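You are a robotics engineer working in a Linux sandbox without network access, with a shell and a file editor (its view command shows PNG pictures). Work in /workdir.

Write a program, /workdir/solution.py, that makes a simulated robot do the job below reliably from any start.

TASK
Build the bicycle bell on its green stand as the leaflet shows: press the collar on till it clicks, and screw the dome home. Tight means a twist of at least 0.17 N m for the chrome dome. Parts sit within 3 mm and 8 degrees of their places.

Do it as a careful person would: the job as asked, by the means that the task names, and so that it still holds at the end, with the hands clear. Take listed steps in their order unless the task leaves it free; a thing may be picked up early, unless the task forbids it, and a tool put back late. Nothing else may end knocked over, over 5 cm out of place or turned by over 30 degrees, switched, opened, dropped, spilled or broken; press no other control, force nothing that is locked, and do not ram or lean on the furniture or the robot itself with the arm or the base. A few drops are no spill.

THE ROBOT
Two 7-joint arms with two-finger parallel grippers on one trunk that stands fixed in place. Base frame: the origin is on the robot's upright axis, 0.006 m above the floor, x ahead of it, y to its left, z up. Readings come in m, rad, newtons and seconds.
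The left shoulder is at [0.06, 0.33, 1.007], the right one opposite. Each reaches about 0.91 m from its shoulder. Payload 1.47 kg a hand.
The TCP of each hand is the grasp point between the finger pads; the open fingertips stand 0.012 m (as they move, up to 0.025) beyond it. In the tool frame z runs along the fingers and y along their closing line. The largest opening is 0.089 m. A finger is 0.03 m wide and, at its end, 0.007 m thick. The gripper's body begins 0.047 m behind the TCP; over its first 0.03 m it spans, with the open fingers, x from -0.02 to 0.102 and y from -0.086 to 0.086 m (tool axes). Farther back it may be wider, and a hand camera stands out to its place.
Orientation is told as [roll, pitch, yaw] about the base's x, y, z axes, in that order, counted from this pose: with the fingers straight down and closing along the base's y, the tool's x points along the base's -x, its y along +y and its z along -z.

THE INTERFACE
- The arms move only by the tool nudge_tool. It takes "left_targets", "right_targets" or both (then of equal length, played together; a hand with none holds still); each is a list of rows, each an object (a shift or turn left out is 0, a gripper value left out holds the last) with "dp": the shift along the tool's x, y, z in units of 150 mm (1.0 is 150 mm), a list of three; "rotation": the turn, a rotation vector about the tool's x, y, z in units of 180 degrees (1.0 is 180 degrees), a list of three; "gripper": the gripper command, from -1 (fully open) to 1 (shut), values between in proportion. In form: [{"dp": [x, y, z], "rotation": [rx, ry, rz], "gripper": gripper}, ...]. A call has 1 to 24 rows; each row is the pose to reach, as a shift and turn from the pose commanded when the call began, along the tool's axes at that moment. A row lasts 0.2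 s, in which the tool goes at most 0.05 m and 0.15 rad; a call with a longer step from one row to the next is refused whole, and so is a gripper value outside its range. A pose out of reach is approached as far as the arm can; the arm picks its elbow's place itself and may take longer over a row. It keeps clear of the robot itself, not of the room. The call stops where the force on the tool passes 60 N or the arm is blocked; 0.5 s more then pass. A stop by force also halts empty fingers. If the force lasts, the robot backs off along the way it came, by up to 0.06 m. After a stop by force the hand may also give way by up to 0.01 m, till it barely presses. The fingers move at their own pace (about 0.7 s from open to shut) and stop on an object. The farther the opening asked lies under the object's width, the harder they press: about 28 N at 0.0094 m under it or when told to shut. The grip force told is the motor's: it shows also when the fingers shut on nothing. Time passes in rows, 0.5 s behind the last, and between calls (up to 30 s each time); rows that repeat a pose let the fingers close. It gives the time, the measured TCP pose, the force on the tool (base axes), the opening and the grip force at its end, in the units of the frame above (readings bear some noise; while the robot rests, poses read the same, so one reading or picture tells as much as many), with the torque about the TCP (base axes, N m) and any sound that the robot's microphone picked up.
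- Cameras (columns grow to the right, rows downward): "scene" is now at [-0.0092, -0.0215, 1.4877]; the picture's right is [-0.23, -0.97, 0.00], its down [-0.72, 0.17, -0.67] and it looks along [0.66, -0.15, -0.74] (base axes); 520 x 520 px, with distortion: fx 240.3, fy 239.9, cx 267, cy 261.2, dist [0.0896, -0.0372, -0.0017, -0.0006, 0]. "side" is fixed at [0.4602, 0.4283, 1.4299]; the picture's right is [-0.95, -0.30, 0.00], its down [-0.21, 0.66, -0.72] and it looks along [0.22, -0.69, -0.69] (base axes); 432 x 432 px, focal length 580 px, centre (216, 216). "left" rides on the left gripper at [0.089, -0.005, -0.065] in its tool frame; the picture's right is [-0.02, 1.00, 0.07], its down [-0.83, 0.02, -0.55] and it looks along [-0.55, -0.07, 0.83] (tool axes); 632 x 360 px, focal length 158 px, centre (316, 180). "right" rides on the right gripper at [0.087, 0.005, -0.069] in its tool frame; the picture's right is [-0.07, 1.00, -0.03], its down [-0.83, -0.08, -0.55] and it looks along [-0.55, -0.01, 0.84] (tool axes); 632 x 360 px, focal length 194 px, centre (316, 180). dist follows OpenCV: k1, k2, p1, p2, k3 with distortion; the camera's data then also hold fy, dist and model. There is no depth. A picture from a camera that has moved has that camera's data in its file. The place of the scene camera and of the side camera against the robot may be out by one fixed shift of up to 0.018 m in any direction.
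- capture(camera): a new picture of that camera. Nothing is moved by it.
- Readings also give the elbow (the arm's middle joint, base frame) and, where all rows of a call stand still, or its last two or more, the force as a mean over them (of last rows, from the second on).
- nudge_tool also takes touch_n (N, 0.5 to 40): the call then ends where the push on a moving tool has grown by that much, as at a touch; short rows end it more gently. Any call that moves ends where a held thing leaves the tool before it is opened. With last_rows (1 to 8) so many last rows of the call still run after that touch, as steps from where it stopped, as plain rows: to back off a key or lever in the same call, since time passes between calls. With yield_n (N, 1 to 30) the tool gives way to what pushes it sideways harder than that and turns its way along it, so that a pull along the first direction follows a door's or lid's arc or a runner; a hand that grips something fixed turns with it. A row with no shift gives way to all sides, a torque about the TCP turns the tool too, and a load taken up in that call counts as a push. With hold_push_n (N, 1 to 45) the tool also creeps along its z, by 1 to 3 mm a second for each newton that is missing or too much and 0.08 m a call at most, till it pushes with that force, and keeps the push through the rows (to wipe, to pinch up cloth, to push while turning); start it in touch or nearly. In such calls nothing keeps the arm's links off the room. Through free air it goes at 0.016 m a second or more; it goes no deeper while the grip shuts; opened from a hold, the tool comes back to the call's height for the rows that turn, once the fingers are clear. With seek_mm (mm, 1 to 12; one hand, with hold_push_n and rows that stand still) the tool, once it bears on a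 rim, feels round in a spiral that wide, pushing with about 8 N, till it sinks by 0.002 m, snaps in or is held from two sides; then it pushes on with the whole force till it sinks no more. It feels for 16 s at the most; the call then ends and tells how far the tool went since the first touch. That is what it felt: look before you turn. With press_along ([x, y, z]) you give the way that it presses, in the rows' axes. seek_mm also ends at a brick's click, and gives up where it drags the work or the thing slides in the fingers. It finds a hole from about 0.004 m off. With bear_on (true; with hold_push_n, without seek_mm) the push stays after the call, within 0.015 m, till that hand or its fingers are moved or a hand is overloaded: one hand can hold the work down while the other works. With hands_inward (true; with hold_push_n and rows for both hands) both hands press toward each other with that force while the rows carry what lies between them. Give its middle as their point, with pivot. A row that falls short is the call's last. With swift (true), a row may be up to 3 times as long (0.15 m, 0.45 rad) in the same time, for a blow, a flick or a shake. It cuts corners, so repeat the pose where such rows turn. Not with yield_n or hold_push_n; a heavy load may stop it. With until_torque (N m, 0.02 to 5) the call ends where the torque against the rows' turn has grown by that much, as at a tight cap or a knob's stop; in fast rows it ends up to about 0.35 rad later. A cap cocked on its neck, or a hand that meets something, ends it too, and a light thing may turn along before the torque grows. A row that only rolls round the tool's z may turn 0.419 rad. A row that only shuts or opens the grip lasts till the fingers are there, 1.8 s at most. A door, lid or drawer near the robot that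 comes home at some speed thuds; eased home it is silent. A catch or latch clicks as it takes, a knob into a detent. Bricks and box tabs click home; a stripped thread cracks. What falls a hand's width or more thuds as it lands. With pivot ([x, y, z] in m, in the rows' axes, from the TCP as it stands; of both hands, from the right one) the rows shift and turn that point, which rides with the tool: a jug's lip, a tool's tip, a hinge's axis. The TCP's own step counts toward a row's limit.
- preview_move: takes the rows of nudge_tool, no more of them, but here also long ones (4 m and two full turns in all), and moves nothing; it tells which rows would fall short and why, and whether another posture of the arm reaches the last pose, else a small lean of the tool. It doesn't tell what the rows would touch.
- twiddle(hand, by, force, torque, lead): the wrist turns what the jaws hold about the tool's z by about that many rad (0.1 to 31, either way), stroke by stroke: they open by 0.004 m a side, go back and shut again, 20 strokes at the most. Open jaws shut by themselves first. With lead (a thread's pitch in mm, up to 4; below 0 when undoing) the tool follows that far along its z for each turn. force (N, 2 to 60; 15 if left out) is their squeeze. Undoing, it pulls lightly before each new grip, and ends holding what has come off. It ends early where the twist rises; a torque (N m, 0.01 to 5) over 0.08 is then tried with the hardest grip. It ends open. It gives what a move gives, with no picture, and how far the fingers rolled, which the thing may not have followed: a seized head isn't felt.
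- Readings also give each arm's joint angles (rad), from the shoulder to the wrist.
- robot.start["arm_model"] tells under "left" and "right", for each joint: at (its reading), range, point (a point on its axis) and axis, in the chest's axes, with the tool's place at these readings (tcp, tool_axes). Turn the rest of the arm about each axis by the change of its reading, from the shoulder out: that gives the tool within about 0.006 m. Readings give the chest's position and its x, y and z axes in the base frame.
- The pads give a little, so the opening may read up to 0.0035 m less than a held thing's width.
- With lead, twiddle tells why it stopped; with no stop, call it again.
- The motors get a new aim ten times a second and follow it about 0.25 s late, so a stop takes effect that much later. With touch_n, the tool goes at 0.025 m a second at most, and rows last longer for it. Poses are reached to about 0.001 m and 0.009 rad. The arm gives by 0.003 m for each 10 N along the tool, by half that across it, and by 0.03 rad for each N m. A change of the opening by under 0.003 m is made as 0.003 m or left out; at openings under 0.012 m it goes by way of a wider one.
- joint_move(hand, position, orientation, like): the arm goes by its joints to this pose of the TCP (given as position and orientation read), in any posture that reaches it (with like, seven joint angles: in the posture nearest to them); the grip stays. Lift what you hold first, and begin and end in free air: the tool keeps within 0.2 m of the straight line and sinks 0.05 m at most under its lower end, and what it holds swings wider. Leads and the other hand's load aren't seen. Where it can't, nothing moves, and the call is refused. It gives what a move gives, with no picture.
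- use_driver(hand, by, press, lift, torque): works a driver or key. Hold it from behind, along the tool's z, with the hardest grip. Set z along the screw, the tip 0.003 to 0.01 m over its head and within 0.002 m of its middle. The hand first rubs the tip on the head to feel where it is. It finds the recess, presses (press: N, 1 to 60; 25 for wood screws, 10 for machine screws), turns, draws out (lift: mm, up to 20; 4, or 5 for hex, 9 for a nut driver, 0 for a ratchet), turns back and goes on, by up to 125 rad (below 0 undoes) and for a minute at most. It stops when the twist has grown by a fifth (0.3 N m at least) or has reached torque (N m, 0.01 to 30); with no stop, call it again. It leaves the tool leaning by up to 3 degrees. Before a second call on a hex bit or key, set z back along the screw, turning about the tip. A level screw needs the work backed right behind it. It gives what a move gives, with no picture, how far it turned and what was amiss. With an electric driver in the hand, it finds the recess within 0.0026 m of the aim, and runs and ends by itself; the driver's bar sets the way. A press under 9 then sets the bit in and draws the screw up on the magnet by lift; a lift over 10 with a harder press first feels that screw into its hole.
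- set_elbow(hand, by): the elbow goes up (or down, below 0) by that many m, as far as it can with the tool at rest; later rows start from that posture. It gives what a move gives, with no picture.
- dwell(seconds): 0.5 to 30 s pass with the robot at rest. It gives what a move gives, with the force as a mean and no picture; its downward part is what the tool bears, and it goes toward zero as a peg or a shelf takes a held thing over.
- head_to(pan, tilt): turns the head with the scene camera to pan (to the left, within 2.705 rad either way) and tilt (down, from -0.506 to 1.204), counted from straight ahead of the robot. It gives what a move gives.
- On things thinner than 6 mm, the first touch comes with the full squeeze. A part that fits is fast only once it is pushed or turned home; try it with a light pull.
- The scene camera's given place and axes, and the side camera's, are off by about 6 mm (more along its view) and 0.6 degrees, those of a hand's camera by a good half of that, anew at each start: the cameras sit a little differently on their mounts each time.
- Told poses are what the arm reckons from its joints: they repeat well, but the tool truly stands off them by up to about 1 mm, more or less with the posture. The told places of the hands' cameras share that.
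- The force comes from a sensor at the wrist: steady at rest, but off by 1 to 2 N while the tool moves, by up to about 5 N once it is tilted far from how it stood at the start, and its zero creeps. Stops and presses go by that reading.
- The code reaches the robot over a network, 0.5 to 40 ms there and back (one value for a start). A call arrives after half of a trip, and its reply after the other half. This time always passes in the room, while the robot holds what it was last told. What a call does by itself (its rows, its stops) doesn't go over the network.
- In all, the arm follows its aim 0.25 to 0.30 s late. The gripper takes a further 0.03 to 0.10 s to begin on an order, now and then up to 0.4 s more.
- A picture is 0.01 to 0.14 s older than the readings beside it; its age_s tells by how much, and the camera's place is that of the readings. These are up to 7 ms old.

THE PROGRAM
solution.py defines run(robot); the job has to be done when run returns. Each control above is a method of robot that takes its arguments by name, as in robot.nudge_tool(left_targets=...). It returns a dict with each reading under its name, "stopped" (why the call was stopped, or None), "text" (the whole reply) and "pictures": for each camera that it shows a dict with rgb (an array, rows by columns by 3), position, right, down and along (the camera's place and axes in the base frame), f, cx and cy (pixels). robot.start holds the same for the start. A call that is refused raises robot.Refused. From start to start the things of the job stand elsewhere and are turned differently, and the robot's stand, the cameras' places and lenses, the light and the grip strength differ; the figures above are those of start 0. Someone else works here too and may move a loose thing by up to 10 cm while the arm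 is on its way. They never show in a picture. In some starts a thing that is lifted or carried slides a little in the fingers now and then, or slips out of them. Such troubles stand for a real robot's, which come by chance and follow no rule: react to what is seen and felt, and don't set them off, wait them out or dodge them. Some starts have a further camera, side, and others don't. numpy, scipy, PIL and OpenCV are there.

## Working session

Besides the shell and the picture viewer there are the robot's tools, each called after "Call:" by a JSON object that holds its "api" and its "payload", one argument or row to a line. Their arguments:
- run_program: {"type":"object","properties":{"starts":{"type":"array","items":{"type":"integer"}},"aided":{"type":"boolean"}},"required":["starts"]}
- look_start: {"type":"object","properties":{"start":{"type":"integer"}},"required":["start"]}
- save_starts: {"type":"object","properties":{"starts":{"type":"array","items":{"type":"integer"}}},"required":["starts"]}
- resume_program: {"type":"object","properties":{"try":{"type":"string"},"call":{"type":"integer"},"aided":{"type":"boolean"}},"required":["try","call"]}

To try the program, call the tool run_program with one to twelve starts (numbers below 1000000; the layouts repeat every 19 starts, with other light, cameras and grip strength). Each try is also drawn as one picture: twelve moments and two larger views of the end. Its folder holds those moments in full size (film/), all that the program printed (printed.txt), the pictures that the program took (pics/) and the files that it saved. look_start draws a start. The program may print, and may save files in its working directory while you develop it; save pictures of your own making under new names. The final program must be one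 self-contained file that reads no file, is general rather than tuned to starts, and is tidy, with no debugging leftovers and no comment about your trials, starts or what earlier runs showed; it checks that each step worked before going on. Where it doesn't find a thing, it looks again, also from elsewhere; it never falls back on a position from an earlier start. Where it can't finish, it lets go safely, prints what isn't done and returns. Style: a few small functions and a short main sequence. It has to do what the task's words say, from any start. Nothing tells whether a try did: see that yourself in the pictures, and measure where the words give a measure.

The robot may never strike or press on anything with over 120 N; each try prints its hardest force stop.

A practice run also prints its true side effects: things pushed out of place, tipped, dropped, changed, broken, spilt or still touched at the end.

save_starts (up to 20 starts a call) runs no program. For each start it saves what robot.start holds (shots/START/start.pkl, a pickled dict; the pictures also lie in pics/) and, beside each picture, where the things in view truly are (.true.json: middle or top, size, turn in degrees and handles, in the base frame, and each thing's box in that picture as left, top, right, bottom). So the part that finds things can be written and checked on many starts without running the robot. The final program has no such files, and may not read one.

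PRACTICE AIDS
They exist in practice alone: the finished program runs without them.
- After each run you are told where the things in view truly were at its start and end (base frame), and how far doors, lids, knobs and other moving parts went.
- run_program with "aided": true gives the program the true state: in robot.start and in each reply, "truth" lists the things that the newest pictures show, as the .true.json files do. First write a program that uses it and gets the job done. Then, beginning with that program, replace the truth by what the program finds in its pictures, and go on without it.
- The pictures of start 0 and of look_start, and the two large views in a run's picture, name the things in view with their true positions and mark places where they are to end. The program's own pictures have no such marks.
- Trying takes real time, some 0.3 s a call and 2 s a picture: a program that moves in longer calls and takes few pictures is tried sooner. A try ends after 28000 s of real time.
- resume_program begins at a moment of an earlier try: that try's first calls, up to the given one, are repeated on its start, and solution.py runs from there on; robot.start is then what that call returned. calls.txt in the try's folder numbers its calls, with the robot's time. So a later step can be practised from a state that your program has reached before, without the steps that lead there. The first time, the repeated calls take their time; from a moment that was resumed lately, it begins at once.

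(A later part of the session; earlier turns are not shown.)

```bash
cd /workdir && cat src/e_bench.py
```

```text
# ---------------------------------------------------------------- the bench

CLEAR, PROUD = 10.0, 4.5


class Ground:
    """The heights of the table, the boards and the bell, where a part may lie."""

    def __init__(self, bench):
        self.origin = bench.board_pose @ shift(-320, -150, -bench.size * BOARD_THICKNESS)
        self.points = apply(self.origin, plane((0, 740, 2), (0, 270, 2), 0))
        flat, far = self.points.reshape(-1, 3), 1e7
        supports = bench.things()[1:3] + [(part.shape, part.pose) for part in bench.parts[:3] if part.fitted]
        flat[:, 2] += far * np.max([shape.exits(apply(inv(pose), flat), far * UP) for shape, pose in supports], 0)

    def under(self, points):
        cells = (apply(inv(self.origin), points)[..., :2] / 2).round().astype(int)
        return self.points[cells[..., 1].clip(0, len(self.points) - 1), cells[..., 0].clip(0, len(self.points[0]) - 1), 2]


class Bench:
    """What is known of the work place, and the ways of the hands through it."""

    def __init__(self, robot):
        self.robot = robot
        self.hands = [Hand(robot, side) for side in ("left", "right")]
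        between_hands = np.mean([at(hand.pose)[1] for hand in self.hands])
        self.set_kit(shift(690, between_hands, 755) @ turn(z=-np.pi / 2), 1.0)

    def set_kit(self, pose, size):
        self.pose, self.board_pose, self.size = pose, pose, size
        self.stand, self.parts = stand_shape(size), kit_parts(size)
        self.set_next_edge(-250)
        for hand, side in zip(self.hands, (1, -1)):
            hand.home = shift(*apply(pose, (-320 * side, -150, 305))) @ turn(z=-side * np.pi / 2) @ DOWN

    def set_next_edge(self, edge):
        self.next_edge = edge
        self.boards, self.surroundings = boards_shape(self.size, edge), surroundings_shape(self.size, edge)
        self.ground = Ground(self)

    def seat(self, part):
        """Where the part belongs; the rings' pins turn with the spinner."""
        spinner = self.parts[3]
        if part.name == "ring" and self.on_pin(spinner):
            return spinner.pose @ inv(spinner.seat) @ part.seat
        return self.pose @ part.seat

    def on_pin(self, part, proud=PROUD, askew=180):
        """Tells whether the part is in its place, though maybe so much too high and so many degrees askew."""
        return not part.lost and any(
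            norm(at(error)[:2]) < 1.8 and abs(at(error)[2]) < proud and lean(error) < 6.5 * DEG
            and (part.symmetry == ROUND or abs(heading(error)) <= askew * DEG)
            for error in inv(self.seat(part)) @ part.pose @ part.twins)

    def seated(self, part):
        return self.on_pin(part, 2, 5)

    def astray(self, part):
        """Tells whether the part has fallen into the bell."""
        x, y, z = apply(inv(self.pose), part.middle()) / self.size
        return np.hypot(x, y) < 28 and z > FLOOR - 3 and not (part.fitted or self.on_pin(part))

    def other(self, hand):
        return self.hands[hand is self.hands[0]]

    def pegs(self, part):
        return [self.board_pose @ shift(*self.size * np.array(peg[1:4])) for peg in PEGS if peg[0] == part.name]

    def things(self, but=None):
        """Shapes and poses of the surroundings, the boards, the stand and the parts at rest."""
        away = [but] + [hand.load for hand in self.hands]
        if but and but.name == "spinner":
            away += [part for part in self.parts if part.name == "ring" and part.fitted]
        return [(self.surroundings, self.board_pose), (self.boards, self.board_pose), (self.stand, self.pose),
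                *[(part.shape, part.pose) for part in self.parts if not part.lost and part not in away]]

    def room(self, hand, pose):
        """The room about a hand and its load, if it stood at this pose."""
        other = self.other(hand)
        room = gap(hand_shape(round(hand.opening)), pose, [*self.things(), (hand_shape(round(other.opening)), other.pose)])
        return gap(hand.load.shape, pose @ hand.grip, self.things(), room) if hand.load else room

    def passable(self, hand, stations, room=CLEAR):
        return all(hand.reaches(pose, -4) and self.room(hand, pose) > room
                   for leg in itertools.pairwise(stations) for pose in hand.line(*leg, 12))

    def clear_over(self, hand, pose, height=0.0):
        """The lowest pose over this one that has room all round, and at least this height over the board."""
        lowest = max(at(pose)[2], at(self.pose)[2] + height)
        poses = [hand.raised(pose, z) for z in lowest + np.arange(0, 200, 5)]
        return next((pose for pose in poses if self.room(hand, pose) > CLEAR + 1), poses[-1])

    def crossings(self, hand, start, end):
        """Ways between two clear poses. Those for a load keep it low, and beside the bell rather than over it."""
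        way = at(end) - at(start)
        if hand.load and way[2] > 20:
            for short in (60, 85, 110):
                near = shift(*-way[:2] * min(1, short / (norm(way[:2]) + 1))) @ end
                yield [start, shift(z=-way[2]) @ near, near, end]
        yield [start, end]
        if hand.load:
            line = hand.line(start, end)
            halfway = line[len(line) // 2]
            for aside in (60, -60, 80):
                yield [start, shift(*(apply(self.pose, (0, aside, 0)) - at(halfway))[:2]) @ halfway, end]

    def route(self, hand, goal):
        """A free way: straight, or else up, across and down. None if there is none."""
        if not hand.load and self.passable(hand, [hand.pose, goal]):
            return [goal]
        leaving, arriving = (min(1, self.room(hand, pose) - 0.7) for pose in (hand.pose, goal))
        for height in (55, 70, 85, 105, 130, 160, 200, 260):
            start, end = (self.clear_over(hand, pose, height) for pose in (hand.pose, goal))
            if self.passable(hand, [hand.pose, start], leaving) and self.passable(hand, [end, goal], max(arriving, 0)):
                for crossing in self.crossings(hand, start, end):
                    if self.passable(hand, crossing):
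                        return crossing + [goal]
        return None

    def travel(self, hand, goal):
        if not (route := self.route(hand, goal)):
            raise Trouble(f"no way is free for the {hand.side} hand")
        hand.glide(*route, step=20 if hand.load else 30)

    def park(self, but=None):
        for hand in self.hands:
            if hand is not but and norm(at(hand.pose) - at(hand.home)) > 10:
                self.travel(hand, hand.home)

    def move(self, hand, goal):
        self.park(but=hand)
        self.travel(hand, goal)

    def set_jaws(self, hand, opening):
        """Sets empty jaws, after rising as far as they need for room."""
        sweep = [hand_shape(width) for width in {round(width) for width in np.linspace(opening, hand.opening, 8)}]
        for height in range(0, 150, 15):
            pose = hand.raised(hand.pose, at(hand.pose)[2] + height)
            if all(gap(shape, pose, self.things()) > 8 for shape in sweep):
                break
        if height:
            hand.glide(pose)
        hand.set_jaws(opening)

    def viewpoint(self, hand, target, distance, roll, pitch=0):
        """The best pose with this roll from which the hand's camera sees the target, or None."""
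        outward = turn(z=np.arctan2(*(target - hand.shoulder)[1::-1]))
        choices = itertools.product((0, 20, 45, 80, 130), (0, 12, 24, 36), (20, 35, 8))
        for farther, tilt, dip in sorted(choices, key=lambda c: c[0] + c[1] + abs(c[2] - 20)):
            sight = apply(turn(y=-dip * DEG), (0, 0, distance + farther))
            pose = (shift(*target) @ outward @ turn(y=-tilt * DEG) @ turn(z=roll + np.pi) @ turn(y=pitch * DEG)
                    @ DOWN @ shift(*-at(hand.mount) - sight))
            eye = apply(pose, at(hand.mount))
            hidden = (shape.hides(apply(inv(place), [target + 8 * UP]), apply(inv(place), eye))[0]
                      for shape, place in self.things()[:3] if norm((target - at(self.pose))[:2]) > 30)
            high = at(pose)[2] > at(self.pose)[2] + 42
            if high and hand.reaches(pose, 6) and self.room(hand, pose) > CLEAR + 3 and not any(hidden):
                return pose
        return None

    def look_from(self, hand, pose):
        """A list with the picture from this pose, or an empty one if there is no way to it."""
        self.park(but=hand)
        if pose is None or not self.route(hand, pose):
            return []
        self.move(hand, pose)
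        return [hand.look()]

    def inspect(self, target, distance=115, count=3, hands=None, pitch=0):
        """Pictures of a place from different sides."""
        hand = min(hands or self.hands, key=lambda hand: (not hand.load, norm(target - hand.shoulder)))
        self.park(but=hand)
        if not hand.load:
            self.set_jaws(hand, OPEN)
        poses = [self.viewpoint(hand, target, distance, roll, pitch) for roll in np.linspace(-2.3, 2.3, 11)]
        poses = [pose for pose in poses if pose is not None]
        sights = np.array([apply(pose, at(hand.mount)) - target for pose in poses]).reshape(-1, 3)
        costs, views = norm(sights, axis=1), []
        for _ in poses:
            best = np.argmin(costs + [6 * abs(hand.wrist(pose)[1] - hand.wrist(hand.pose)[1]) for pose in poses])
            views += self.look_from(hand, poses[best])
            costs += 200 * (0.6 - norm(unit(sights) - unit(sights[best]), axis=1)).clip(0)
            if len(views) == count:
                break
        if not views:
            raise Trouble("a place cannot be seen")
        return views
```

```bash
cd /workdir && cat src/f_find.py
```

```text
# ---------------------------------------------------------------- finding the stand

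def blur(image, sigma):
    return cv2.GaussianBlur(np.asarray(image, np.float32), (0, 0), sigma)


def peaks(scores, count, apart):
    """The indices of the highest peaks."""
    tops = np.argwhere(scores == maximum_filter(scores, apart))
    return sorted(map(tuple, tops), key=lambda top: -scores[top])[:count]


def green_patches(views):
    """The places in the work space where the pictures agree on a green patch of the stand's size."""
    points = np.array([plane((400, 900, 8), (-500, 500, 8), z) for z in range(700, 840, 10)])
    green = -np.ma.stack([view.tints_at(points)[..., 1] for view in views]).clip(-0.2, 0.05).mean(0).filled(0)
    scores = np.array([blur(layer, 3) - 1.5 * blur(layer, 8) for layer in green])
    return [points[top] for top in peaks(scores, 6, (9, 11, 11))]


def fit_kit(hands, views, pose, size, errors, reaches):
    """Fits the stand's pose, the kit's size and the errors of the hands. Gives the agreement and these."""
    stand, board = stand_shape(size), board_shape(size)
    layers = [(view, *layer) for view in views for layer in ((stand, ()), (board, [(stand, pose)]))]
    pads = [(view, pad_shape(view.opening), None) for view in views[::2]]

    def changed(change):
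        return pose @ shift(*change[:3]) @ turn(z=change[3] * DEG), size * (1 + change[4]), errors + change[5:]

    def place(change):
        new_pose, new_size, new_errors = changed(change)
        for hand, error in zip(hands, np.split(new_errors, 2)):
            hand.set_errors(error[:6], error[6:])
        grown = new_pose @ np.diag([new_size / size] * 3 + [1])
        return [grown] * len(layers) + [view.tool @ DOWN for view, _, _ in pads]

    change = fit(layers + pads, place, [10, 10, 10, 8, 0.05] + [3, 3, 5, 0.3, 0.3, 0.3, 0.3, 0.3, 0.3] * 2, reaches)
    shares = [view.agreement(shape, pose, screens) for (view, shape, screens), pose in zip(layers, place(change))]
    return np.mean(shares), *changed(change)


def spot_stand(hands, views):
    """The stand's pose, the kit's size and the errors of the hands, roughly; None if it is not in the pictures."""
    for point in green_patches(views):
        facing = np.arctan2(point[1], point[0]) - np.pi / 2
        poses = [shift(*point + z * UP) @ turn(z=facing + skew * DEG) for z in (-8, 12) for skew in (-10, 0, 10)]
        fits = [fit_kit(hands, views, pose, 1.0, np.zeros(18), (10, 8, 8, 6, 5, 4, 3, 2)) for pose in poses]
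        agreement, *best = max(fits, key=lambda found: found[0])
        if agreement > 0.45:
            return best
    return None


def find_stand(bench):
    """Looks over the table from on high, from new places until the stand shows."""
    for ahead, inward in ((80, (30, 230)), (20, (0, 130)), (-40, (60, 200))):
        views = []
        for hand, side in zip(bench.hands, (1, -1)):
            for way in inward:
                hand.glide(shift(*at(hand.home) + (ahead, -side * way, 0)) @ turn(y=-35 * DEG) @ turn(z=np.pi) @ DOWN)
                views.append(hand.look())
            hand.glide(hand.home)
        if found := spot_stand(bench.hands, views):
            return fit_kit(bench.hands, views, *found, (2,))[1:], views
    raise Trouble("the green stand is not to be seen")


def measure_kit(bench):
    """Looks at the stand from all round, which also tells how the cameras sit on the hands."""
    bench.park()
    (pose, size, errors), overview = find_stand(bench)
    bench.set_kit(pose, size)
    for hand in bench.hands:
        hand.glide(hand.home)
    sights = [(hand, bench.viewpoint(hand, apply(pose, (0, 0, RIM + 10)), distance, roll, pitch))
              for hand in bench.hands
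              for roll, distance, pitch in ((-2.3, 190, 0), (-1.5, 110, -20), (-0.7, 190, 20), (0, 115, 0),
                                            (0.7, 190, -20), (1.5, 130, 15), (2.3, 115, -10))]
    views = [view for hand, sight in sights for view in bench.look_from(hand, sight)]
    agreement, pose, size, _ = fit_kit(bench.hands, views or overview, pose, size, errors, (8, 6, 5, 4, 3, 2, 2, 2))
    say('kit', agreement, at(pose), at(pose) - at(bench.pose), size, len(views), _)  #dev
    if agreement < 0.55 or len(views) < 9:
        raise Trouble("the stand cannot be measured")
    bench.set_kit(pose, size)
    learn_backdrops(bench, overview + views)


def learn_backdrops(bench, views):
    """Notes how the board, the table, the bell's steel floor and the stand's foot look to each camera."""
    def usual_tint(hand, area):
        points = apply(bench.pose, bench.size * area + 0.2 * UP)
        tints = np.ma.vstack([view.tints_at(points, [(bench.stand, bench.pose)]) for view in views if view.hand is hand])
        return np.median(tints.data[tints[..., 0].filled(GLARE) < GLARE], axis=0)

    areas = [plane((-200, 200, 12), (-90, 80, 12), 0), plane((245, 420, 8), (-100, 90, 8), -BOARD_THICKNESS),
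             plane((-16, 16, 2), (-16, 16, 2), FLOOR), plane((-42, 43, 4), (-32, 33, 4), FOOT)]
    for hand in bench.hands:
        hand.backdrops = [usual_tint(hand, area) for area in areas]
        hand.bell = apply(bench.pose, bench.size * circle(36, FLOOR))


# ---------------------------------------------------------------- finding the parts

def likeness(view, name):
    """For each pixel, the chance that it shows such a part."""
    def density(mean, spread):
        return np.exp(-0.5 * (((view.tints - mean) / spread) ** 2).sum(2)) / np.prod(spread)

    if name not in view.likeness:
        board, table, steel, green = view.hand.backdrops
        grey = board + (0, 0.8, 0.8) * (steel - board)
        parts = {other: density(grey + mean, spread) for other, (mean, spread) in LOOKS.items()
                 if {name, other} != {"cog", "dome"}}
        bell = cv2.fillConvexPoly(np.zeros(view.rgb.shape[:2]), view.pixels(view.hand.bell).astype(np.int32), 1)
        backdrop = sum(weight * density(mean - (0.15, 0, 0), (0.35, 0.035, 0.045))
                       for mean, weight in ((board, 1), (table, 1), (steel, bell * (name != "dome"))))
        backdrop += density(green, (0.4, 0.07, 0.06))
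        view.likeness[name] = blur(parts[name] / (0.8 * parts[name] + 0.2 * sum(parts.values()) + backdrop + 0.3), 0.8)
    return view.likeness[name]


def colour_cover(views, part, poses):
    """For each pose, how far the pictures have the part's colour where it would be."""
    points = part.flesh @ poses[:, :3, :3].transpose(0, 2, 1) + poses[:, None, :3, 3]
    return np.mean([sample(likeness(view, part.name), view.pixels(points)).mean(1) for view in views], axis=0)


def likely_spots(bench, views, part):
    """The places on the bench that look most like the part."""
    points = bench.ground.points + 6 * UP
    seen = [view.shows(points.reshape(-1, 3), bench.things(part)[1:]).reshape(points.shape[:2]) for view in views]
    chances = [sample(likeness(view, part.name), view.pixels(points)) for view in views]
    chance = np.sum(np.multiply(seen, chances), axis=0) / (np.sum(seen, axis=0) + 0.5)
    if norm(part.middle() - apply(bench.pose, RIM * UP)) > 80:
        chance[points[..., 2] > at(bench.pose)[2] + 10] *= 0.15
    width = {"dome": 7, "lever": 3, "spinner": 3}.get(part.name, 1.7)
    x, y, _ = np.moveaxis(apply(inv(bench.board_pose), points), 2, 0)
    scores = (blur(chance, width) - blur(chance, 3 * width)) * (x > bench.next_edge - 8) * (y > -130) * (y < 112)
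    for shape, pose in bench.things(part)[3:]:
        near = norm(points - apply(pose, shape.middle), axis=2) < shape.radius + 15
        scores[near] *= shape.distances(apply(inv(pose), points[near] - 4 * UP)) > 4
    for spot in part.false_spots:
        scores *= norm(points - spot, axis=2) > 15
    for place in [part.pose, *bench.pegs(part)]:
        scores *= 1 + np.exp(-norm((points - at(place))[..., :2], axis=2) / 40)
    return [points[top] for top in peaks(scores, 4, 15)]


def climb(bench, views, part, spot, tipping, count):
    """Resting poses near the spot in which the part covers its own colour, the best first."""
    skin = part.shape.sparse - part.shape.middle
    skin = skin[skin[:, 2] < skin[:, 2].min() + 1] if tipping < 0.5 else skin

    def settle(turns, middles):
        points = skin @ turns.transpose(0, 2, 1) + middles[:, None]
        heights = middles[:, 2] + (bench.ground.under(points) - points[..., 2]).max(1)
        poses = np.tile(np.eye(4), (count, 1, 1))
        poses[:, :3, :3] = turns
        poses[:, :3, 3] = np.c_[middles[:, :2], heights] - turns @ part.shape.middle
        return poses, colour_cover(views, part, poses) - 0.004 * heights

    def spin(angle):
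        return Rotation.from_rotvec(CHANCE.normal(0, angle, (count, 3)) * (tipping, tipping, 1)).as_matrix()

    poses, scores = settle(spin(2), spot + CHANCE.normal(0, 4, (count, 3)))
    for step in np.geomspace(1, 0.08, 90):
        middles = poses[:, :3, :3] @ part.shape.middle + poses[:, :3, 3] + CHANCE.normal(0, 5 * step, (count, 3))
        new_poses, new_scores = settle(spin(0.5 * step) @ poses[:, :3, :3], middles)
        better = new_scores > scores
        poses[better], scores[better] = new_poses[better], new_scores[better]
    return poses[np.argsort(-scores)]


def lowest_pose(bench, part, spot):
    """How a part that is put down upright on the spot comes to rest: it may lean on a board's edge."""
    poses = [shift(*spot) @ turn(*tilt * DEG) @ shift(*-part.shape.middle) for tilt in box(*[range(-24, 25, 3)] * 2, (0,))]
    skins = [apply(pose, part.shape.sparse) for pose in poses]
    rises = [np.max(bench.ground.under(skin) - skin[:, 2]) for skin in skins]
    return shift(z=min(rises)) @ poses[np.argmin(rises)]


def distinct(part, poses, count):
    """The first poses that differ from each other."""
    kept = []
    for pose in poses:
        if len(kept) < count and all(np.trace((inv(other) @ pose @ same)[:3, :3]) < 2.9
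                                     for other in kept for same in part.twins):
            kept.append(pose)
    return kept


def match(views, part, pose, screens):
    """How well the pictures show the part at this pose (0 to 1). Chrome mirrors the board, so its edges are faint."""
    edges = np.mean([view.agreement(part.shape, pose, screens) for view in views])
    return edges * np.sqrt(colour_cover(views, part, pose[None])[0]) * (1.3 if part.name == "dome" else 1)


def in_sight(views, part, pose, screens):
    return np.mean([view.shows(apply(pose, part.flesh), screens) for view in views]) > 0.5


def recognise(bench, views, part, spot):
    """How well the part is seen near the spot, and its pose."""
    screens = bench.things(part)[1:]

    def standing(pose):
        pose = fit_pose(views, part.shape, pose, [2, 2, 0.1, 0.001, 0.001, 10], screens=screens)
        return 1.15 * match(views, part, pose, screens), pose

    def lying(pose):
        for reaches in ((5, 4, 3, 2), (3, 2, 2)):
            skin = apply(pose, part.shape.sparse)
            pose = shift(z=-max(0, np.min(skin[:, 2] - bench.ground.under(skin)))) @ pose
            pose = fit_pose(views, part.shape, pose, [2, 2, 0.2, 5, 5, 10], reaches, screens)
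        return match(views, part, pose, screens), pose

    def free(pose):
        inside = [shape.distances(apply(inv(place) @ pose, part.flesh)) < -0.5 for shape, place in bench.things(part)]
        return np.any(inside, axis=0).mean() < 0.5

    upright = [place for place in [bench.seat(part), *bench.pegs(part)] if norm(at(place) - spot) < 22]
    upright += list(climb(bench, views, part, spot, 0, 30)[:6:2])
    tipped = distinct(part, climb(bench, views, part, spot, 0.1, 40), 2)
    if part.name == "dome":
        middle = apply(tipped[0], part.shape.middle)
        tipped = [lowest_pose(bench, part, middle + offset) for offset in box((-6, 0, 6), (-6, 0, 6), (0,))]
        tipped += [shift(*at(pose)[:2], bench.ground.under(at(pose))) @ part.flip for pose in tipped]
    else:
        tipped += distinct(part, climb(bench, views, part, spot, 1, 200), 10)
    if not part.lost:
        tipped.append(part.pose)
    found = [(quality * free(pose), pose) for quality, pose in [*map(standing, upright), *map(lying, tipped)]]
    quality, pose = max(found, key=lambda one: one[0])
    # The collar looks alike both ways up, so it is taken to lie as it last did.
    turned_over = part.name == "collar" and pose[:3, 2] @ (part.pose[:3, 2] + 0.3 * UP) < 0
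    return quality, pose @ part.flip if turned_over else pose


def next_edge(bench, views):
    """Where the neighbouring board ends, to the left of the kit."""
    local = plane((-330, bench.size * BOARD_X[0] - 10, 1), (-70, 70, 4), 0)
    unlike = [abs(view.tints_at(apply(bench.board_pose, local)) - view.hand.backdrops[0]).sum(2) for view in views]
    profile = np.ma.median(np.ma.vstack(unlike), axis=0).filled(0)
    return local[0, 2 + np.argmax(profile[4:] - profile[:-4]), 0]


def search(bench, views, part):
    """Looks through pictures of the bench for a part whose place is not known."""
    found = [(0.2, part.pose)]
    for rank, spot in enumerate(likely_spots(bench, views, part)):
        square = spot + box((-8, 0, 8), (-8, 0, 8), (0,))
        clear = [view for view in views if view.shows(square, [(bench.stand, bench.pose)]).sum() > 5]
        if clear and found[-1][0] < 0.45:
            quality, pose = recognise(bench, clear, part, spot)
            found.append((quality * 0.8 ** rank, pose))
    quality, part.pose = max(found, key=lambda one: one[0])
    part.lost = quality <= 0.2
    say('search', part.name, np.array([one[0] for one in found[1:]]), check(part))  #dev


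def track_stand(bench, views):
    """Keeps up with the stand, which is loose, and with what is fitted on it. Tells how far it has gone."""
    screens = bench.things()[3:] + [(hand.load.shape, hand.pose @ hand.grip) for hand in bench.hands if hand.load]

    def rated(pose, *reaches):
        spread = np.array([1, 1, 0.001, 0.0001, 0.0001, 1]) * max(reaches, default=1)
        pose = fit_pose(views, bench.stand, pose, spread, (*reaches, 4, 3, 2, 2), screens)
        return np.mean([view.agreement(bench.stand, pose, screens) for view in views]), pose

    found = [rated(bench.pose)]
    if found[0][0] < 0.38:
        found += [rated(shift(*(point - at(bench.pose))[:2]) @ bench.pose @ turn(z=skew * DEG), 10, 8, 8, 6, 5)
                  for point in [at(bench.pose), *green_patches(views)[:2]] for skew in range(-45, 46, 15)]
    agreement, pose = max(found, key=lambda one: one[0])
    way = at(pose) - at(bench.pose)
    say(' stand', agreement, len(found), way[:2], heading(inv(bench.pose) @ pose) / DEG)  #dev
    if agreement < 0.3:
        raise Trouble("the stand is not where it was")
    if len(views) == 1:
        pose = shift(*-way / 2) @ pose
    for part in bench.parts:
        if part.fitted:
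            part.pose = pose @ inv(bench.pose) @ part.pose
    bench.pose = pose
    bench.ground = Ground(bench)
    return norm(way)


def swivelled_pose(views, part, screens):
    """The pose of a part that may have turned on its pin."""
    poses = np.array([part.pose @ turn(z=angle * DEG) for angle in sorted(range(-90, 90, 3), key=abs)])
    covers = colour_cover(views, part, poses)
    start = poses[np.argmax(covers > covers.max() - 0.03)]
    change = fit([(view, part.shape, screens) for view in views], lambda change: [start @ nudge(change)] * len(views),
                 [0.15, 0.15, 0.01, 0.001, 0.001, 3], (4, 3, 2, 2))
    return start @ turn(z=change[5] * DEG)


def track_fitted(bench, views):
    """Sees whether the fitted parts that can swivel or jump off have stayed in their places."""
    uncovered = bench.parts[:1] if bench.on_pin(bench.parts[-1]) else bench.parts
    for part in [part for part in uncovered if part.fitted]:
        screens = bench.things(part)[2:]
        part.pose = bench.seat(part) if part.symmetry == ROUND else swivelled_pose(views, part, screens)
        if part.name == "ring" and in_sight(views, part, part.pose, screens):
            part.lost = match(views, part, part.pose, screens) < 0.15
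        part.fitted = bench.seated(part)
        if part.name in ('lever', 'spinner', 'ring'): say('  ', part.name, heading(inv(bench.seat(part)) @ part.pose) / DEG, match(views, part, part.pose, screens), part.fitted)  #dev
    bench.ground = Ground(bench)


def survey_bench(bench, distance):
    """Pictures of the whole bench, with the places of the stand and the boards brought up to date."""
    right, middle, left = (bench.inspect(apply(bench.board_pose, (x, -20, 0)), distance, 2) for x in (210, 0, -190))
    views = right + middle + left
    track_stand(bench, middle)
    bench.board_pose = fit_pose(views, board_shape(bench.size), bench.board_pose, [3, 3, 0.001, 0.0001, 0.0001, 1],
                                (8, 6, 4, 3, 2), bench.things()[2:])
    bench.set_next_edge(next_edge(bench, left))
    say('edge', next_edge(bench, left), at(inv(bench.pose) @ bench.board_pose), heading(inv(bench.pose) @ bench.board_pose) / DEG)  #dev
    return views


def survey_bell(bench, distance):
    """Pictures of the bell and the stand's foot from all round."""
    views = bench.inspect(apply(bench.pose, RIM * UP), distance - 90, 4)
    track_stand(bench, views)
    track_fitted(bench, views)
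    return views


def confirm(bench, part, last_pose):
    """Takes a close look where the part seems to be, and tells whether it is there."""
    views = bench.inspect(part.middle(), pitch=-30 if part.name == "dome" else 0)
    quality, pose = recognise(bench, views, part, part.middle())
    say('confirm', part.name, quality, check(part, pose))  #dev
    part.false_spots.append(part.middle())
    part.pose, part.lost = (pose, False) if quality > 0.27 else (last_pose, True)
    return not part.lost


def locate(bench, part):
    """Finds the part's pose; if it is not where it was, searches the bench from new places."""
    last_pose, part.false_spots = part.pose, []
    if not part.lost and confirm(bench, part, last_pose):
        return
    surveys = [survey_bench, survey_bell][::1 if norm(at(last_pose) - apply(bench.pose, RIM * UP)) > 80 else -1]
    for distance, survey in itertools.product((220, 190, 270), surveys):
        views = survey(bench, distance)
        for _ in range(3):
            for other in sorted(bench.parts, key=lambda other: -other.shape.radius):
                if other.lost and (other is part or survey is survey_bench):
                    search(bench, views, other)
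            if part.lost:
                break
            if confirm(bench, part, last_pose):
                return
    raise Trouble(f"the {part.name} is not to be seen")
```

```bash
cd /workdir && cat src/g_grasp.py
```

```text
# ---------------------------------------------------------------- planning a grasp

RELEASE, STROKE = 5.0, np.pi / 2
TILTS, ANGLES = np.arange(-30, 61, 6) * DEG, np.arange(0, 360, 3) * DEG


@dataclasses.dataclass
class Plan:
    """The hand takes a part at the pick pose and lets it go at the put pose: on its seat, or else on the board."""
    hand: Hand
    pick: np.ndarray
    opening: float
    width: float
    grip: np.ndarray
    put: np.ndarray
    fits: bool


def by_cost(choices):
    return sorted(choices, key=lambda choice: choice[0])


def refined(choices, refine):
    """Takes choices that come cheapest first, and yields in that order the dearer ones that refine makes of them."""
    waiting = []
    for choice in choices:
        while waiting and waiting[0][0] <= choice[0]:
            yield waiting.pop(0)
        waiting = by_cost([*waiting, *refine(*choice)])
    yield from waiting


def hand_room(things, pose, opening):
    """The room about a hand at this pose and on its way down to it."""
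    room = 4.0
    for height in (0, 4, 10, 18, 28):
        if room > 0:
            room = gap(hand_shape(round(opening)), above(pose, height), things, room)
    return room


def pick_room(bench, hand, part, pose, width):
    """The room about a hand that takes the part at this pose, and the opening to come with."""
    cores = apply(pose, finger_cores(width))
    if (np.any(cores[:, 2] < bench.ground.under(cores))
            or not hand.reaches(pose, 4) or not hand.reaches(above(pose, 30), 2)
            or any(norm(at(miss)) < 4 and norm(turn_of(miss)) < 10 * DEG
                   for miss in (inv(pose) @ failed for failed in part.failed_picks))):
        return 0, width
    room, choices = gap(hand_shape(round(width)), pose, bench.things(part), 4), [(0, width)]
    for opening in width + np.array([14, 9, 5]):
        if room > 0.3 and choices[-1][0] < 0.8 * room:
            choices.append((min(room, hand_room(bench.things(), pose, opening)), opening))
    return max(choices)


def tool_on(frame, width, offset, tilt):
    """The pose of a tool with its fingertips on a hold, set off along the pads and tilted camera side up."""
    return frame @ DOWN @ turn(y=tilt) @ shift(offset, 0, 2 - fingertip(width))


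def fitting_grips(bench, part):
    """The ways to hold the part on its seat, the best first: (cost, hand, width, grip, the tool's pose)."""
    things, seat = bench.things(part), bench.seat(part)
    strokes = [about(at(seat), turn(z=-share * STROKE)) for share in ((0, 0.5, 1) if part.name == "dome" else (0,))]

    def tried(cost, frame, width, offset, tilt):
        for hand, twin, flip in itertools.product(bench.hands, part.twins[:max(1, part.symmetry // 2)], (0, np.pi)):
            grip = inv(tool_on(frame @ turn(z=flip), width, offset, tilt * DEG))
            sweep = strokes @ seat @ twin @ inv(grip)
            if hand.reaches(above(sweep[0], part.entry + 8), 2) and all(hand.reaches(pose, 3) for pose in sweep):
                room = min(hand_room(things, above(pose, part.slack), opening)
                           for pose in sweep for opening in (width, width + RELEASE))
                if room > 0.3:
                    yield cost + 1 / room - 0.25, hand, width, grip, sweep[0]

    holds = enumerate(part.holds[:2 if part.name == "spinner" else 1])
    return refined(by_cost((2 * rank + 0.02 * offset ** 2 + 0.4 * abs(tilt), *hold, offset, tilt) for rank, hold in holds
                           for offset in (0, -5, 5, 9) for tilt in range(-12, 25, 6)), tried)


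def direct_plans(bench, part):
    """The plans that take the part straight to its seat, the best first."""
    def tried(cost, hand, width, grip, put):
        for pick in part.pose @ part.twins @ inv(grip):
            if lean(pick @ DOWN) < 45 * DEG:
                room, opening = pick_room(bench, hand, part, pick, width)
                if room > 0.4:
                    roll = abs(hand.wrist(pick)[1] - hand.wrist(put)[1])
                    yield (cost + 2 / room - 0.5 + 0.2 * roll + 3 * lean(pick @ DOWN) ** 2,
                           Plan(hand, pick, opening, width, grip, put, True))

    others = [other for other in bench.parts if other is not part]
    due = all(other.fitted for other in others[:bench.parts.index(part)]) and not any(map(bench.astray, others))
    # A slight lean of the dome is hard to see, so it is fitted from even ground only.
    unsure = part.name == "dome" and (lean(part.pose) > 5 * DEG or
                                      np.ptp(bench.ground.under(part.middle() + circle(40 * bench.size, 0))) > 1)
    if due and not unsure and min(map(lean, part.pose @ part.twins)) < 50 * DEG:
        for _, plan in refined(fitting_grips(bench, part), tried):
            yield plan


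def spot_room(bench, part, point):
    """How far a place is from anything that rises over it."""
    ring = np.vstack([point + circle(radius, 4) for radius in range(2, 37, 3)])
    taken = [shape.distances(apply(inv(pose), ring)) < 3 for shape, pose in bench.things(part)]
    return norm(ring - point, axis=1)[np.any([bench.ground.under(ring) > ring[:, 2], *taken], axis=0)].min(initial=36)


def stretch_to(hands, point):
    """How far the nearest of these arms stretches to get at a place from above."""
    return min(hand.wrist(shift(*point + 50 * UP) @ DOWN)[0] for hand in hands)


def free_spots(bench, part, hands):
    """Places on the board that these hands reach from above; first come the roomy ones, far from its edges."""
    choices = []
    for x, y in itertools.product(range(-190, 191, 20), (-84, -72, -55, -35, -15, 0, 15)):
        point = apply(bench.board_pose, (bench.size * x, bench.size * y, 0))
        if stretch_to(hands, point) < FULL_STRETCH - 25 and (room := spot_room(bench, part, point)) > 14:
            choices.append((0.4 * max(0, -50 - y, abs(x) - 160) + 0.04 * norm(point - part.middle()) - room, point))
    return [point for _, point in by_cost(choices)]


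def can_stand_up(bench, part, pose):
    """Tells whether a hand could lean in along the bore of a tipped part, as it must to stand it up."""
    tool = (shift(*apply(pose, part.shape.middle) + 15 * UP) @ turn(z=np.arctan2(pose[1, 2], pose[0, 2]))
            @ tool_on(np.eye(4), 40, 12, TILTS[-1]))
    swerves = [about(at(pose), turn(z=angle * DEG)) @ tool for angle in (-12, 0, 12)]
    return (any(all(hand.reaches(tool, 15) for tool in swerves) for hand in bench.hands)
            and all(gap(hand_shape(70), shift(z=-8) @ tool, bench.things(part)) > 1 for tool in swerves))


def can_fit(bench, part, pose, grips):
    """Tells whether one of these grips, if any is known, could take the part once it has settled upright."""
    pose = shift(*at(pose)[:2], bench.ground.under(at(pose))) @ turn(z=heading(pose))
    return not grips or any(pick_room(bench, hand, part, pick, width)[0] > 0.5 and hand.reaches(pick, 12)
                            for _, hand, width, grip, _ in grips
                            for pick in pose @ part.twins[:part.symmetry] @ inv(grip))


def resting_places(bench, part):
    """The free spots for the part, and the best grips for fitting it from there."""
    grips = list(itertools.islice(fitting_grips(bench, part), 8))
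    return free_spots(bench, part, {grip[1] for grip in grips} or bench.hands), grips


def resting_puts(bench, hand, part, grip, width, tilt, spots, grips):
    """The poses at which a tool with this tilt can set the part down on one of the spots, fit to be taken again."""
    things, tool = bench.things(part), DOWN @ turn(y=tilt)
    body = hand_shape(round(width)).sparse
    lowest = min(apply(tool @ grip, part.shape.sparse)[:, 2].min(), apply(tool, body)[:, 2].min() - 1)
    tool = shift(*-apply(tool @ grip, part.shape.middle)[:2], -lowest) @ tool
    poses = [(rank, shift(*spot) @ turn(z=heading(bench.board_pose) + yaw * DEG) @ tool)
             for rank, spot in enumerate(spots) for yaw in range(0, 360, 15)]
    for _, pose in by_cost((rank + 4 * abs(hand.wrist(pose)[1]), pose) for rank, pose in poses
                           if hand.reaches(pose, 6) and hand.reaches(above(pose, 40), 2)):
        rest = pose @ grip
        if (np.ptp(bench.ground.under(apply(rest, part.shape.sparse))) < 1
                and gap(part.shape, rest, things[:1] + things[2:]) > 8
                and gap(hand_shape(round(width + 30)), above(pose, 6), things) > 5
                and hand_room(things, pose, width + RELEASE + 3) > 0.4
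                and (can_fit(bench, part, rest, grips) if lean(rest) < 65 * DEG else can_stand_up(bench, part, rest))):
            yield pose


def level_holds(part):
    """The holds that lie about level: (frame, width, slope, the part's pose once narrow jaws have squared it)."""
    for (frame, width), twin, flip in itertools.product(part.holds, part.twins, (0, np.pi)):
        hold = part.pose @ twin @ frame @ turn(z=flip)
        slope = np.arcsin(hold[2, 1].clip(-1, 1))
        level = shift(*at(hold)) @ turn(z=np.arctan2(-hold[0, 1], hold[1, 1]))
        if abs(slope) > 38 * DEG or flip and part.symmetry == ROUND and frame[2, 2] > 0.5:
            continue
        if width < 20:
            yield level, width, slope, level @ turn(x=-slope) @ inv(level) @ part.pose @ twin
        else:
            yield level @ turn(x=slope), width, slope, part.pose @ twin


def depths(points):
    """How far the lowest of the points is under the origin, after each of the turns about y."""
    return (np.outer(np.sin(ANGLES), points[:, 0]) - np.outer(np.cos(ANGLES), points[:, 2])).max(1)


def settling_costs(part, pose):
    """For each of the turns about y, how badly the part would lie once it is let go; least if it ends upright."""
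    heights = depths(apply(pose, part.shape.sparse) - apply(pose, part.flesh.mean(0)))
    starts = rests = np.arange(len(ANGLES))
    for _ in range(40):
        rests = rests + np.argmin([heights.take(rests + step, mode="wrap") for step in (-1, 0, 1)], axis=0) - 1
    leans = np.array([lean(turn(y=angle) @ pose) for angle in ANGLES]).take(rests, mode="wrap")
    return maximum_filter((20 + 15 * leans) * (leans > 27 * DEG), 7, mode="wrap") + ((rests - starts) / 6) ** 2


def interim_grips(part):
    """The ways to take the part and turn it, the best first: (pick pose, width, grip, the tilt for letting go)."""
    tilts, offsets, ends = np.meshgrid(TILTS, np.arange(-15, 16, 3), TILTS)
    steps, choices = ((ends - tilts) / ANGLES[1]).round().astype(int), []
    for frame, width, slope, pose in level_holds(part):
        local = inv(frame) @ pose
        fall = 3 + 15 * abs(np.sin(ends)) - offsets * np.sin(ends) - depths(apply(local, part.shape.sparse))[steps]
        costs = (settling_costs(part, local)[steps] + (fall.clip(0) / 5) ** 2 + 4 * tilts ** 2 + 2 * ends ** 2
                 + abs(offsets / 8) ** 3 + 6 * abs(slope))
        choices += [(costs[n].min(), frame, width, offsets[n][0], tilts[n][0], pose, TILTS[costs[n].argmin()])
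                    for n in np.ndindex(costs.shape[:2])]
    for _, frame, width, offset, tilt, pose, end in by_cost(choices):
        pick = tool_on(frame, width, offset, tilt)
        yield pick, width, inv(pick) @ pose, end


def interim_plans(bench, part, least):
    """Plans with at least this room that set the part down where it is easier to take, the best first."""
    places = resting_places(bench, part)
    hands = sorted(bench.hands, key=lambda hand: norm(hand.shoulder - part.middle()))
    for pick, width, grip, tilt in interim_grips(part):
        for hand in hands:
            room, opening = pick_room(bench, hand, part, pick, width)
            if room > least and gap(hand_shape(round(width + 2)), np.eye(4), [(part.shape, grip)]) > 0.3:
                for put in itertools.islice(resting_puts(bench, hand, part, grip, width, tilt, *places), 3):
                    yield Plan(hand, pick, opening, width, grip, put, False)


def choose_plan(bench, part):
    """The best plan that the arm can carry out, or None."""
    plans = itertools.chain(itertools.islice(direct_plans(bench, part), 8),
                            interim_plans(bench, part, 0.8), interim_plans(bench, part, 0.1))
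    for plan in itertools.islice(plans, 60):
        hand, height = plan.hand, at(bench.pose)[2] + 130
        bench.park(but=hand)
        if hand.can_follow(hand.raised(plan.pick, height), plan.pick, hand.raised(plan.pick, height),
                           hand.raised(plan.put, height), plan.put):
            say('plan', part.name, hand.side, 'FIT' if plan.fits else 'interim', 'w', plan.width, plan.opening, 'tilt', np.arcsin([plan.pick[2, 0], plan.put[2, 0]]).round(3) // DEG, 'ends', round(lean(plan.put @ plan.grip) / DEG), 'at', at(inv(bench.pose) @ plan.put @ plan.grip).round(), 'yaw', round(heading(inv(bench.pose) @ plan.put) / DEG), 'grip', at(plan.grip).round(), 'room', pick_room(bench, hand, part, plan.pick, plan.width)[0])  #dev
            return plan
    return None


def choose_meeting(bench, giver, back):
    """The poses at which both hands, facing each other over the board with jaws crosswise, hold the giver's load."""
    taker, choices = bench.other(giver), []
    toward = turn(y=np.pi / 2 if giver.side == "left" else -np.pi / 2)
    for x, roll, cross in itertools.product((-110, 0), range(0, 360, 30), (-90, 90)):
        meeting = bench.pose @ shift(x, -20, 190) @ toward @ turn(z=roll * DEG)
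        give = meeting @ inv(giver.grip)
        take = meeting @ turn(z=heading(inv(giver.grip)) + cross * DEG) @ tool_on(*giver.load.holds[0], 0, 0)
        choices.append((max(abs(giver.wrist(give)[1]), abs(taker.wrist(take)[1])) + x / 100, give, take))
    for _, give, take in by_cost(choices):
        routes = bench.route(giver, give), bench.route(taker, take @ back)
        if all(routes) and giver.can_follow(*routes[0], give @ back) and taker.can_follow(*routes[1], take):
            say('meeting', at(inv(bench.pose) @ give), giver.wrist(give), taker.wrist(take), give[:3, 0], take[:3, 0])  #dev
            return give, take
    raise Trouble("the hands cannot meet")


def push_ways(bench, part):
    """The level shifts along which the part can slide, first those that end where it is easiest to take."""
    bottom, choices = apply(part.pose, part.shape.sparse)[:, 2].min(), []
    for direction in circle(1, 0)[1:] @ bench.pose[:3, :3].T:
        for length in range(4, 70, 4):
            if gap(part.shape, shift(*length * direction + UP) @ part.pose, bench.things(part)) < -0.5:
                break
            end = np.append(part.middle()[:2], bottom) + length * direction
            brink = max(0, abs(apply(inv(bench.board_pose), end)[1]) - 70)
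            strain = max(0, stretch_to(bench.hands, end) - FULL_STRETCH + 25)
            if length % 12 == 8 and brink < 55:
                choices.append((0.05 * length + 0.3 * (brink + strain) - spot_room(bench, part, end), length * direction))
    return [way for _, way in by_cost(choices)]


def push_starts(part, way):
    """The poses from which shut fingers meet the part squarely, if they go this way; the most upright first."""
    frame = shift(*part.middle()) @ turn(z=np.arctan2(way[1], way[0]))
    skin = apply(inv(frame) @ part.pose, part.shape.sparse)
    heights = {skin[:, 2].min() + 1.2, max(skin[:, 2].min() + 1.2, skin[:, 2].max() - 7)}
    for roll, pitch, face in sorted(box(range(-72, 73, 18), range(-30, 31, 15), range(0, 360, 90)) * DEG,
                                    key=lambda angles: norm(angles[:2])):
        slant = turn(y=pitch) @ turn(x=roll)
        corners = apply(turn(z=face) @ DOWN, box((-15, 15), (-7, 7), (fingertip(0),)))
        edge = apply(slant, corners[corners[:, 0] > 0])
        lowest = edge[edge[:, 2] < edge[:, 2].min() + 0.1].mean(0)
        for height, aside in itertools.product(sorted(heights), (0, -5, 5, -10, 10)):
            back = np.min(skin[:, 0] - (skin[:, 2] - height).clip(0) * np.tan(pitch)) - 3
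            pose = shift(*(back, aside, height) - lowest) @ slant @ turn(z=face) @ DOWN
            *contacts, behind = apply(inv(pose), [(0, -1, height + 2), (0, 1, height + 2), (-900, 0, height + 2)])
            if jaw_shape(0).hides(np.array(contacts), behind).all():
                yield frame @ pose


def choose_push(bench, part):
    """A hand, and the start and the end of a stroke with which it pushes the part out of a tight place."""
    def free(*poses):
        return all(gap(hand_shape(0), pose, bench.things(part), 1) > 0.6 for pose in poses)

    for way in push_ways(bench, part)[:40]:
        for start, hand in itertools.product(push_starts(part, way), bench.hands):
            end = shift(*way + 3 * unit(way)) @ start
            stations = [start @ shift(z=-60), start, end, end @ shift(z=-60)]
            if (all(hand.reaches(pose, 4) for pose in stations) and free(start, end)
                    and all(free(*hand.line(*leg, 6)) for leg in itertools.pairwise(stations))):
                return hand, start, end
    for other in bench.parts:
        other.lost, other.failed_picks = not other.fitted, []
    raise Trouble(f"the {part.name} cannot be taken where it lies")
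```

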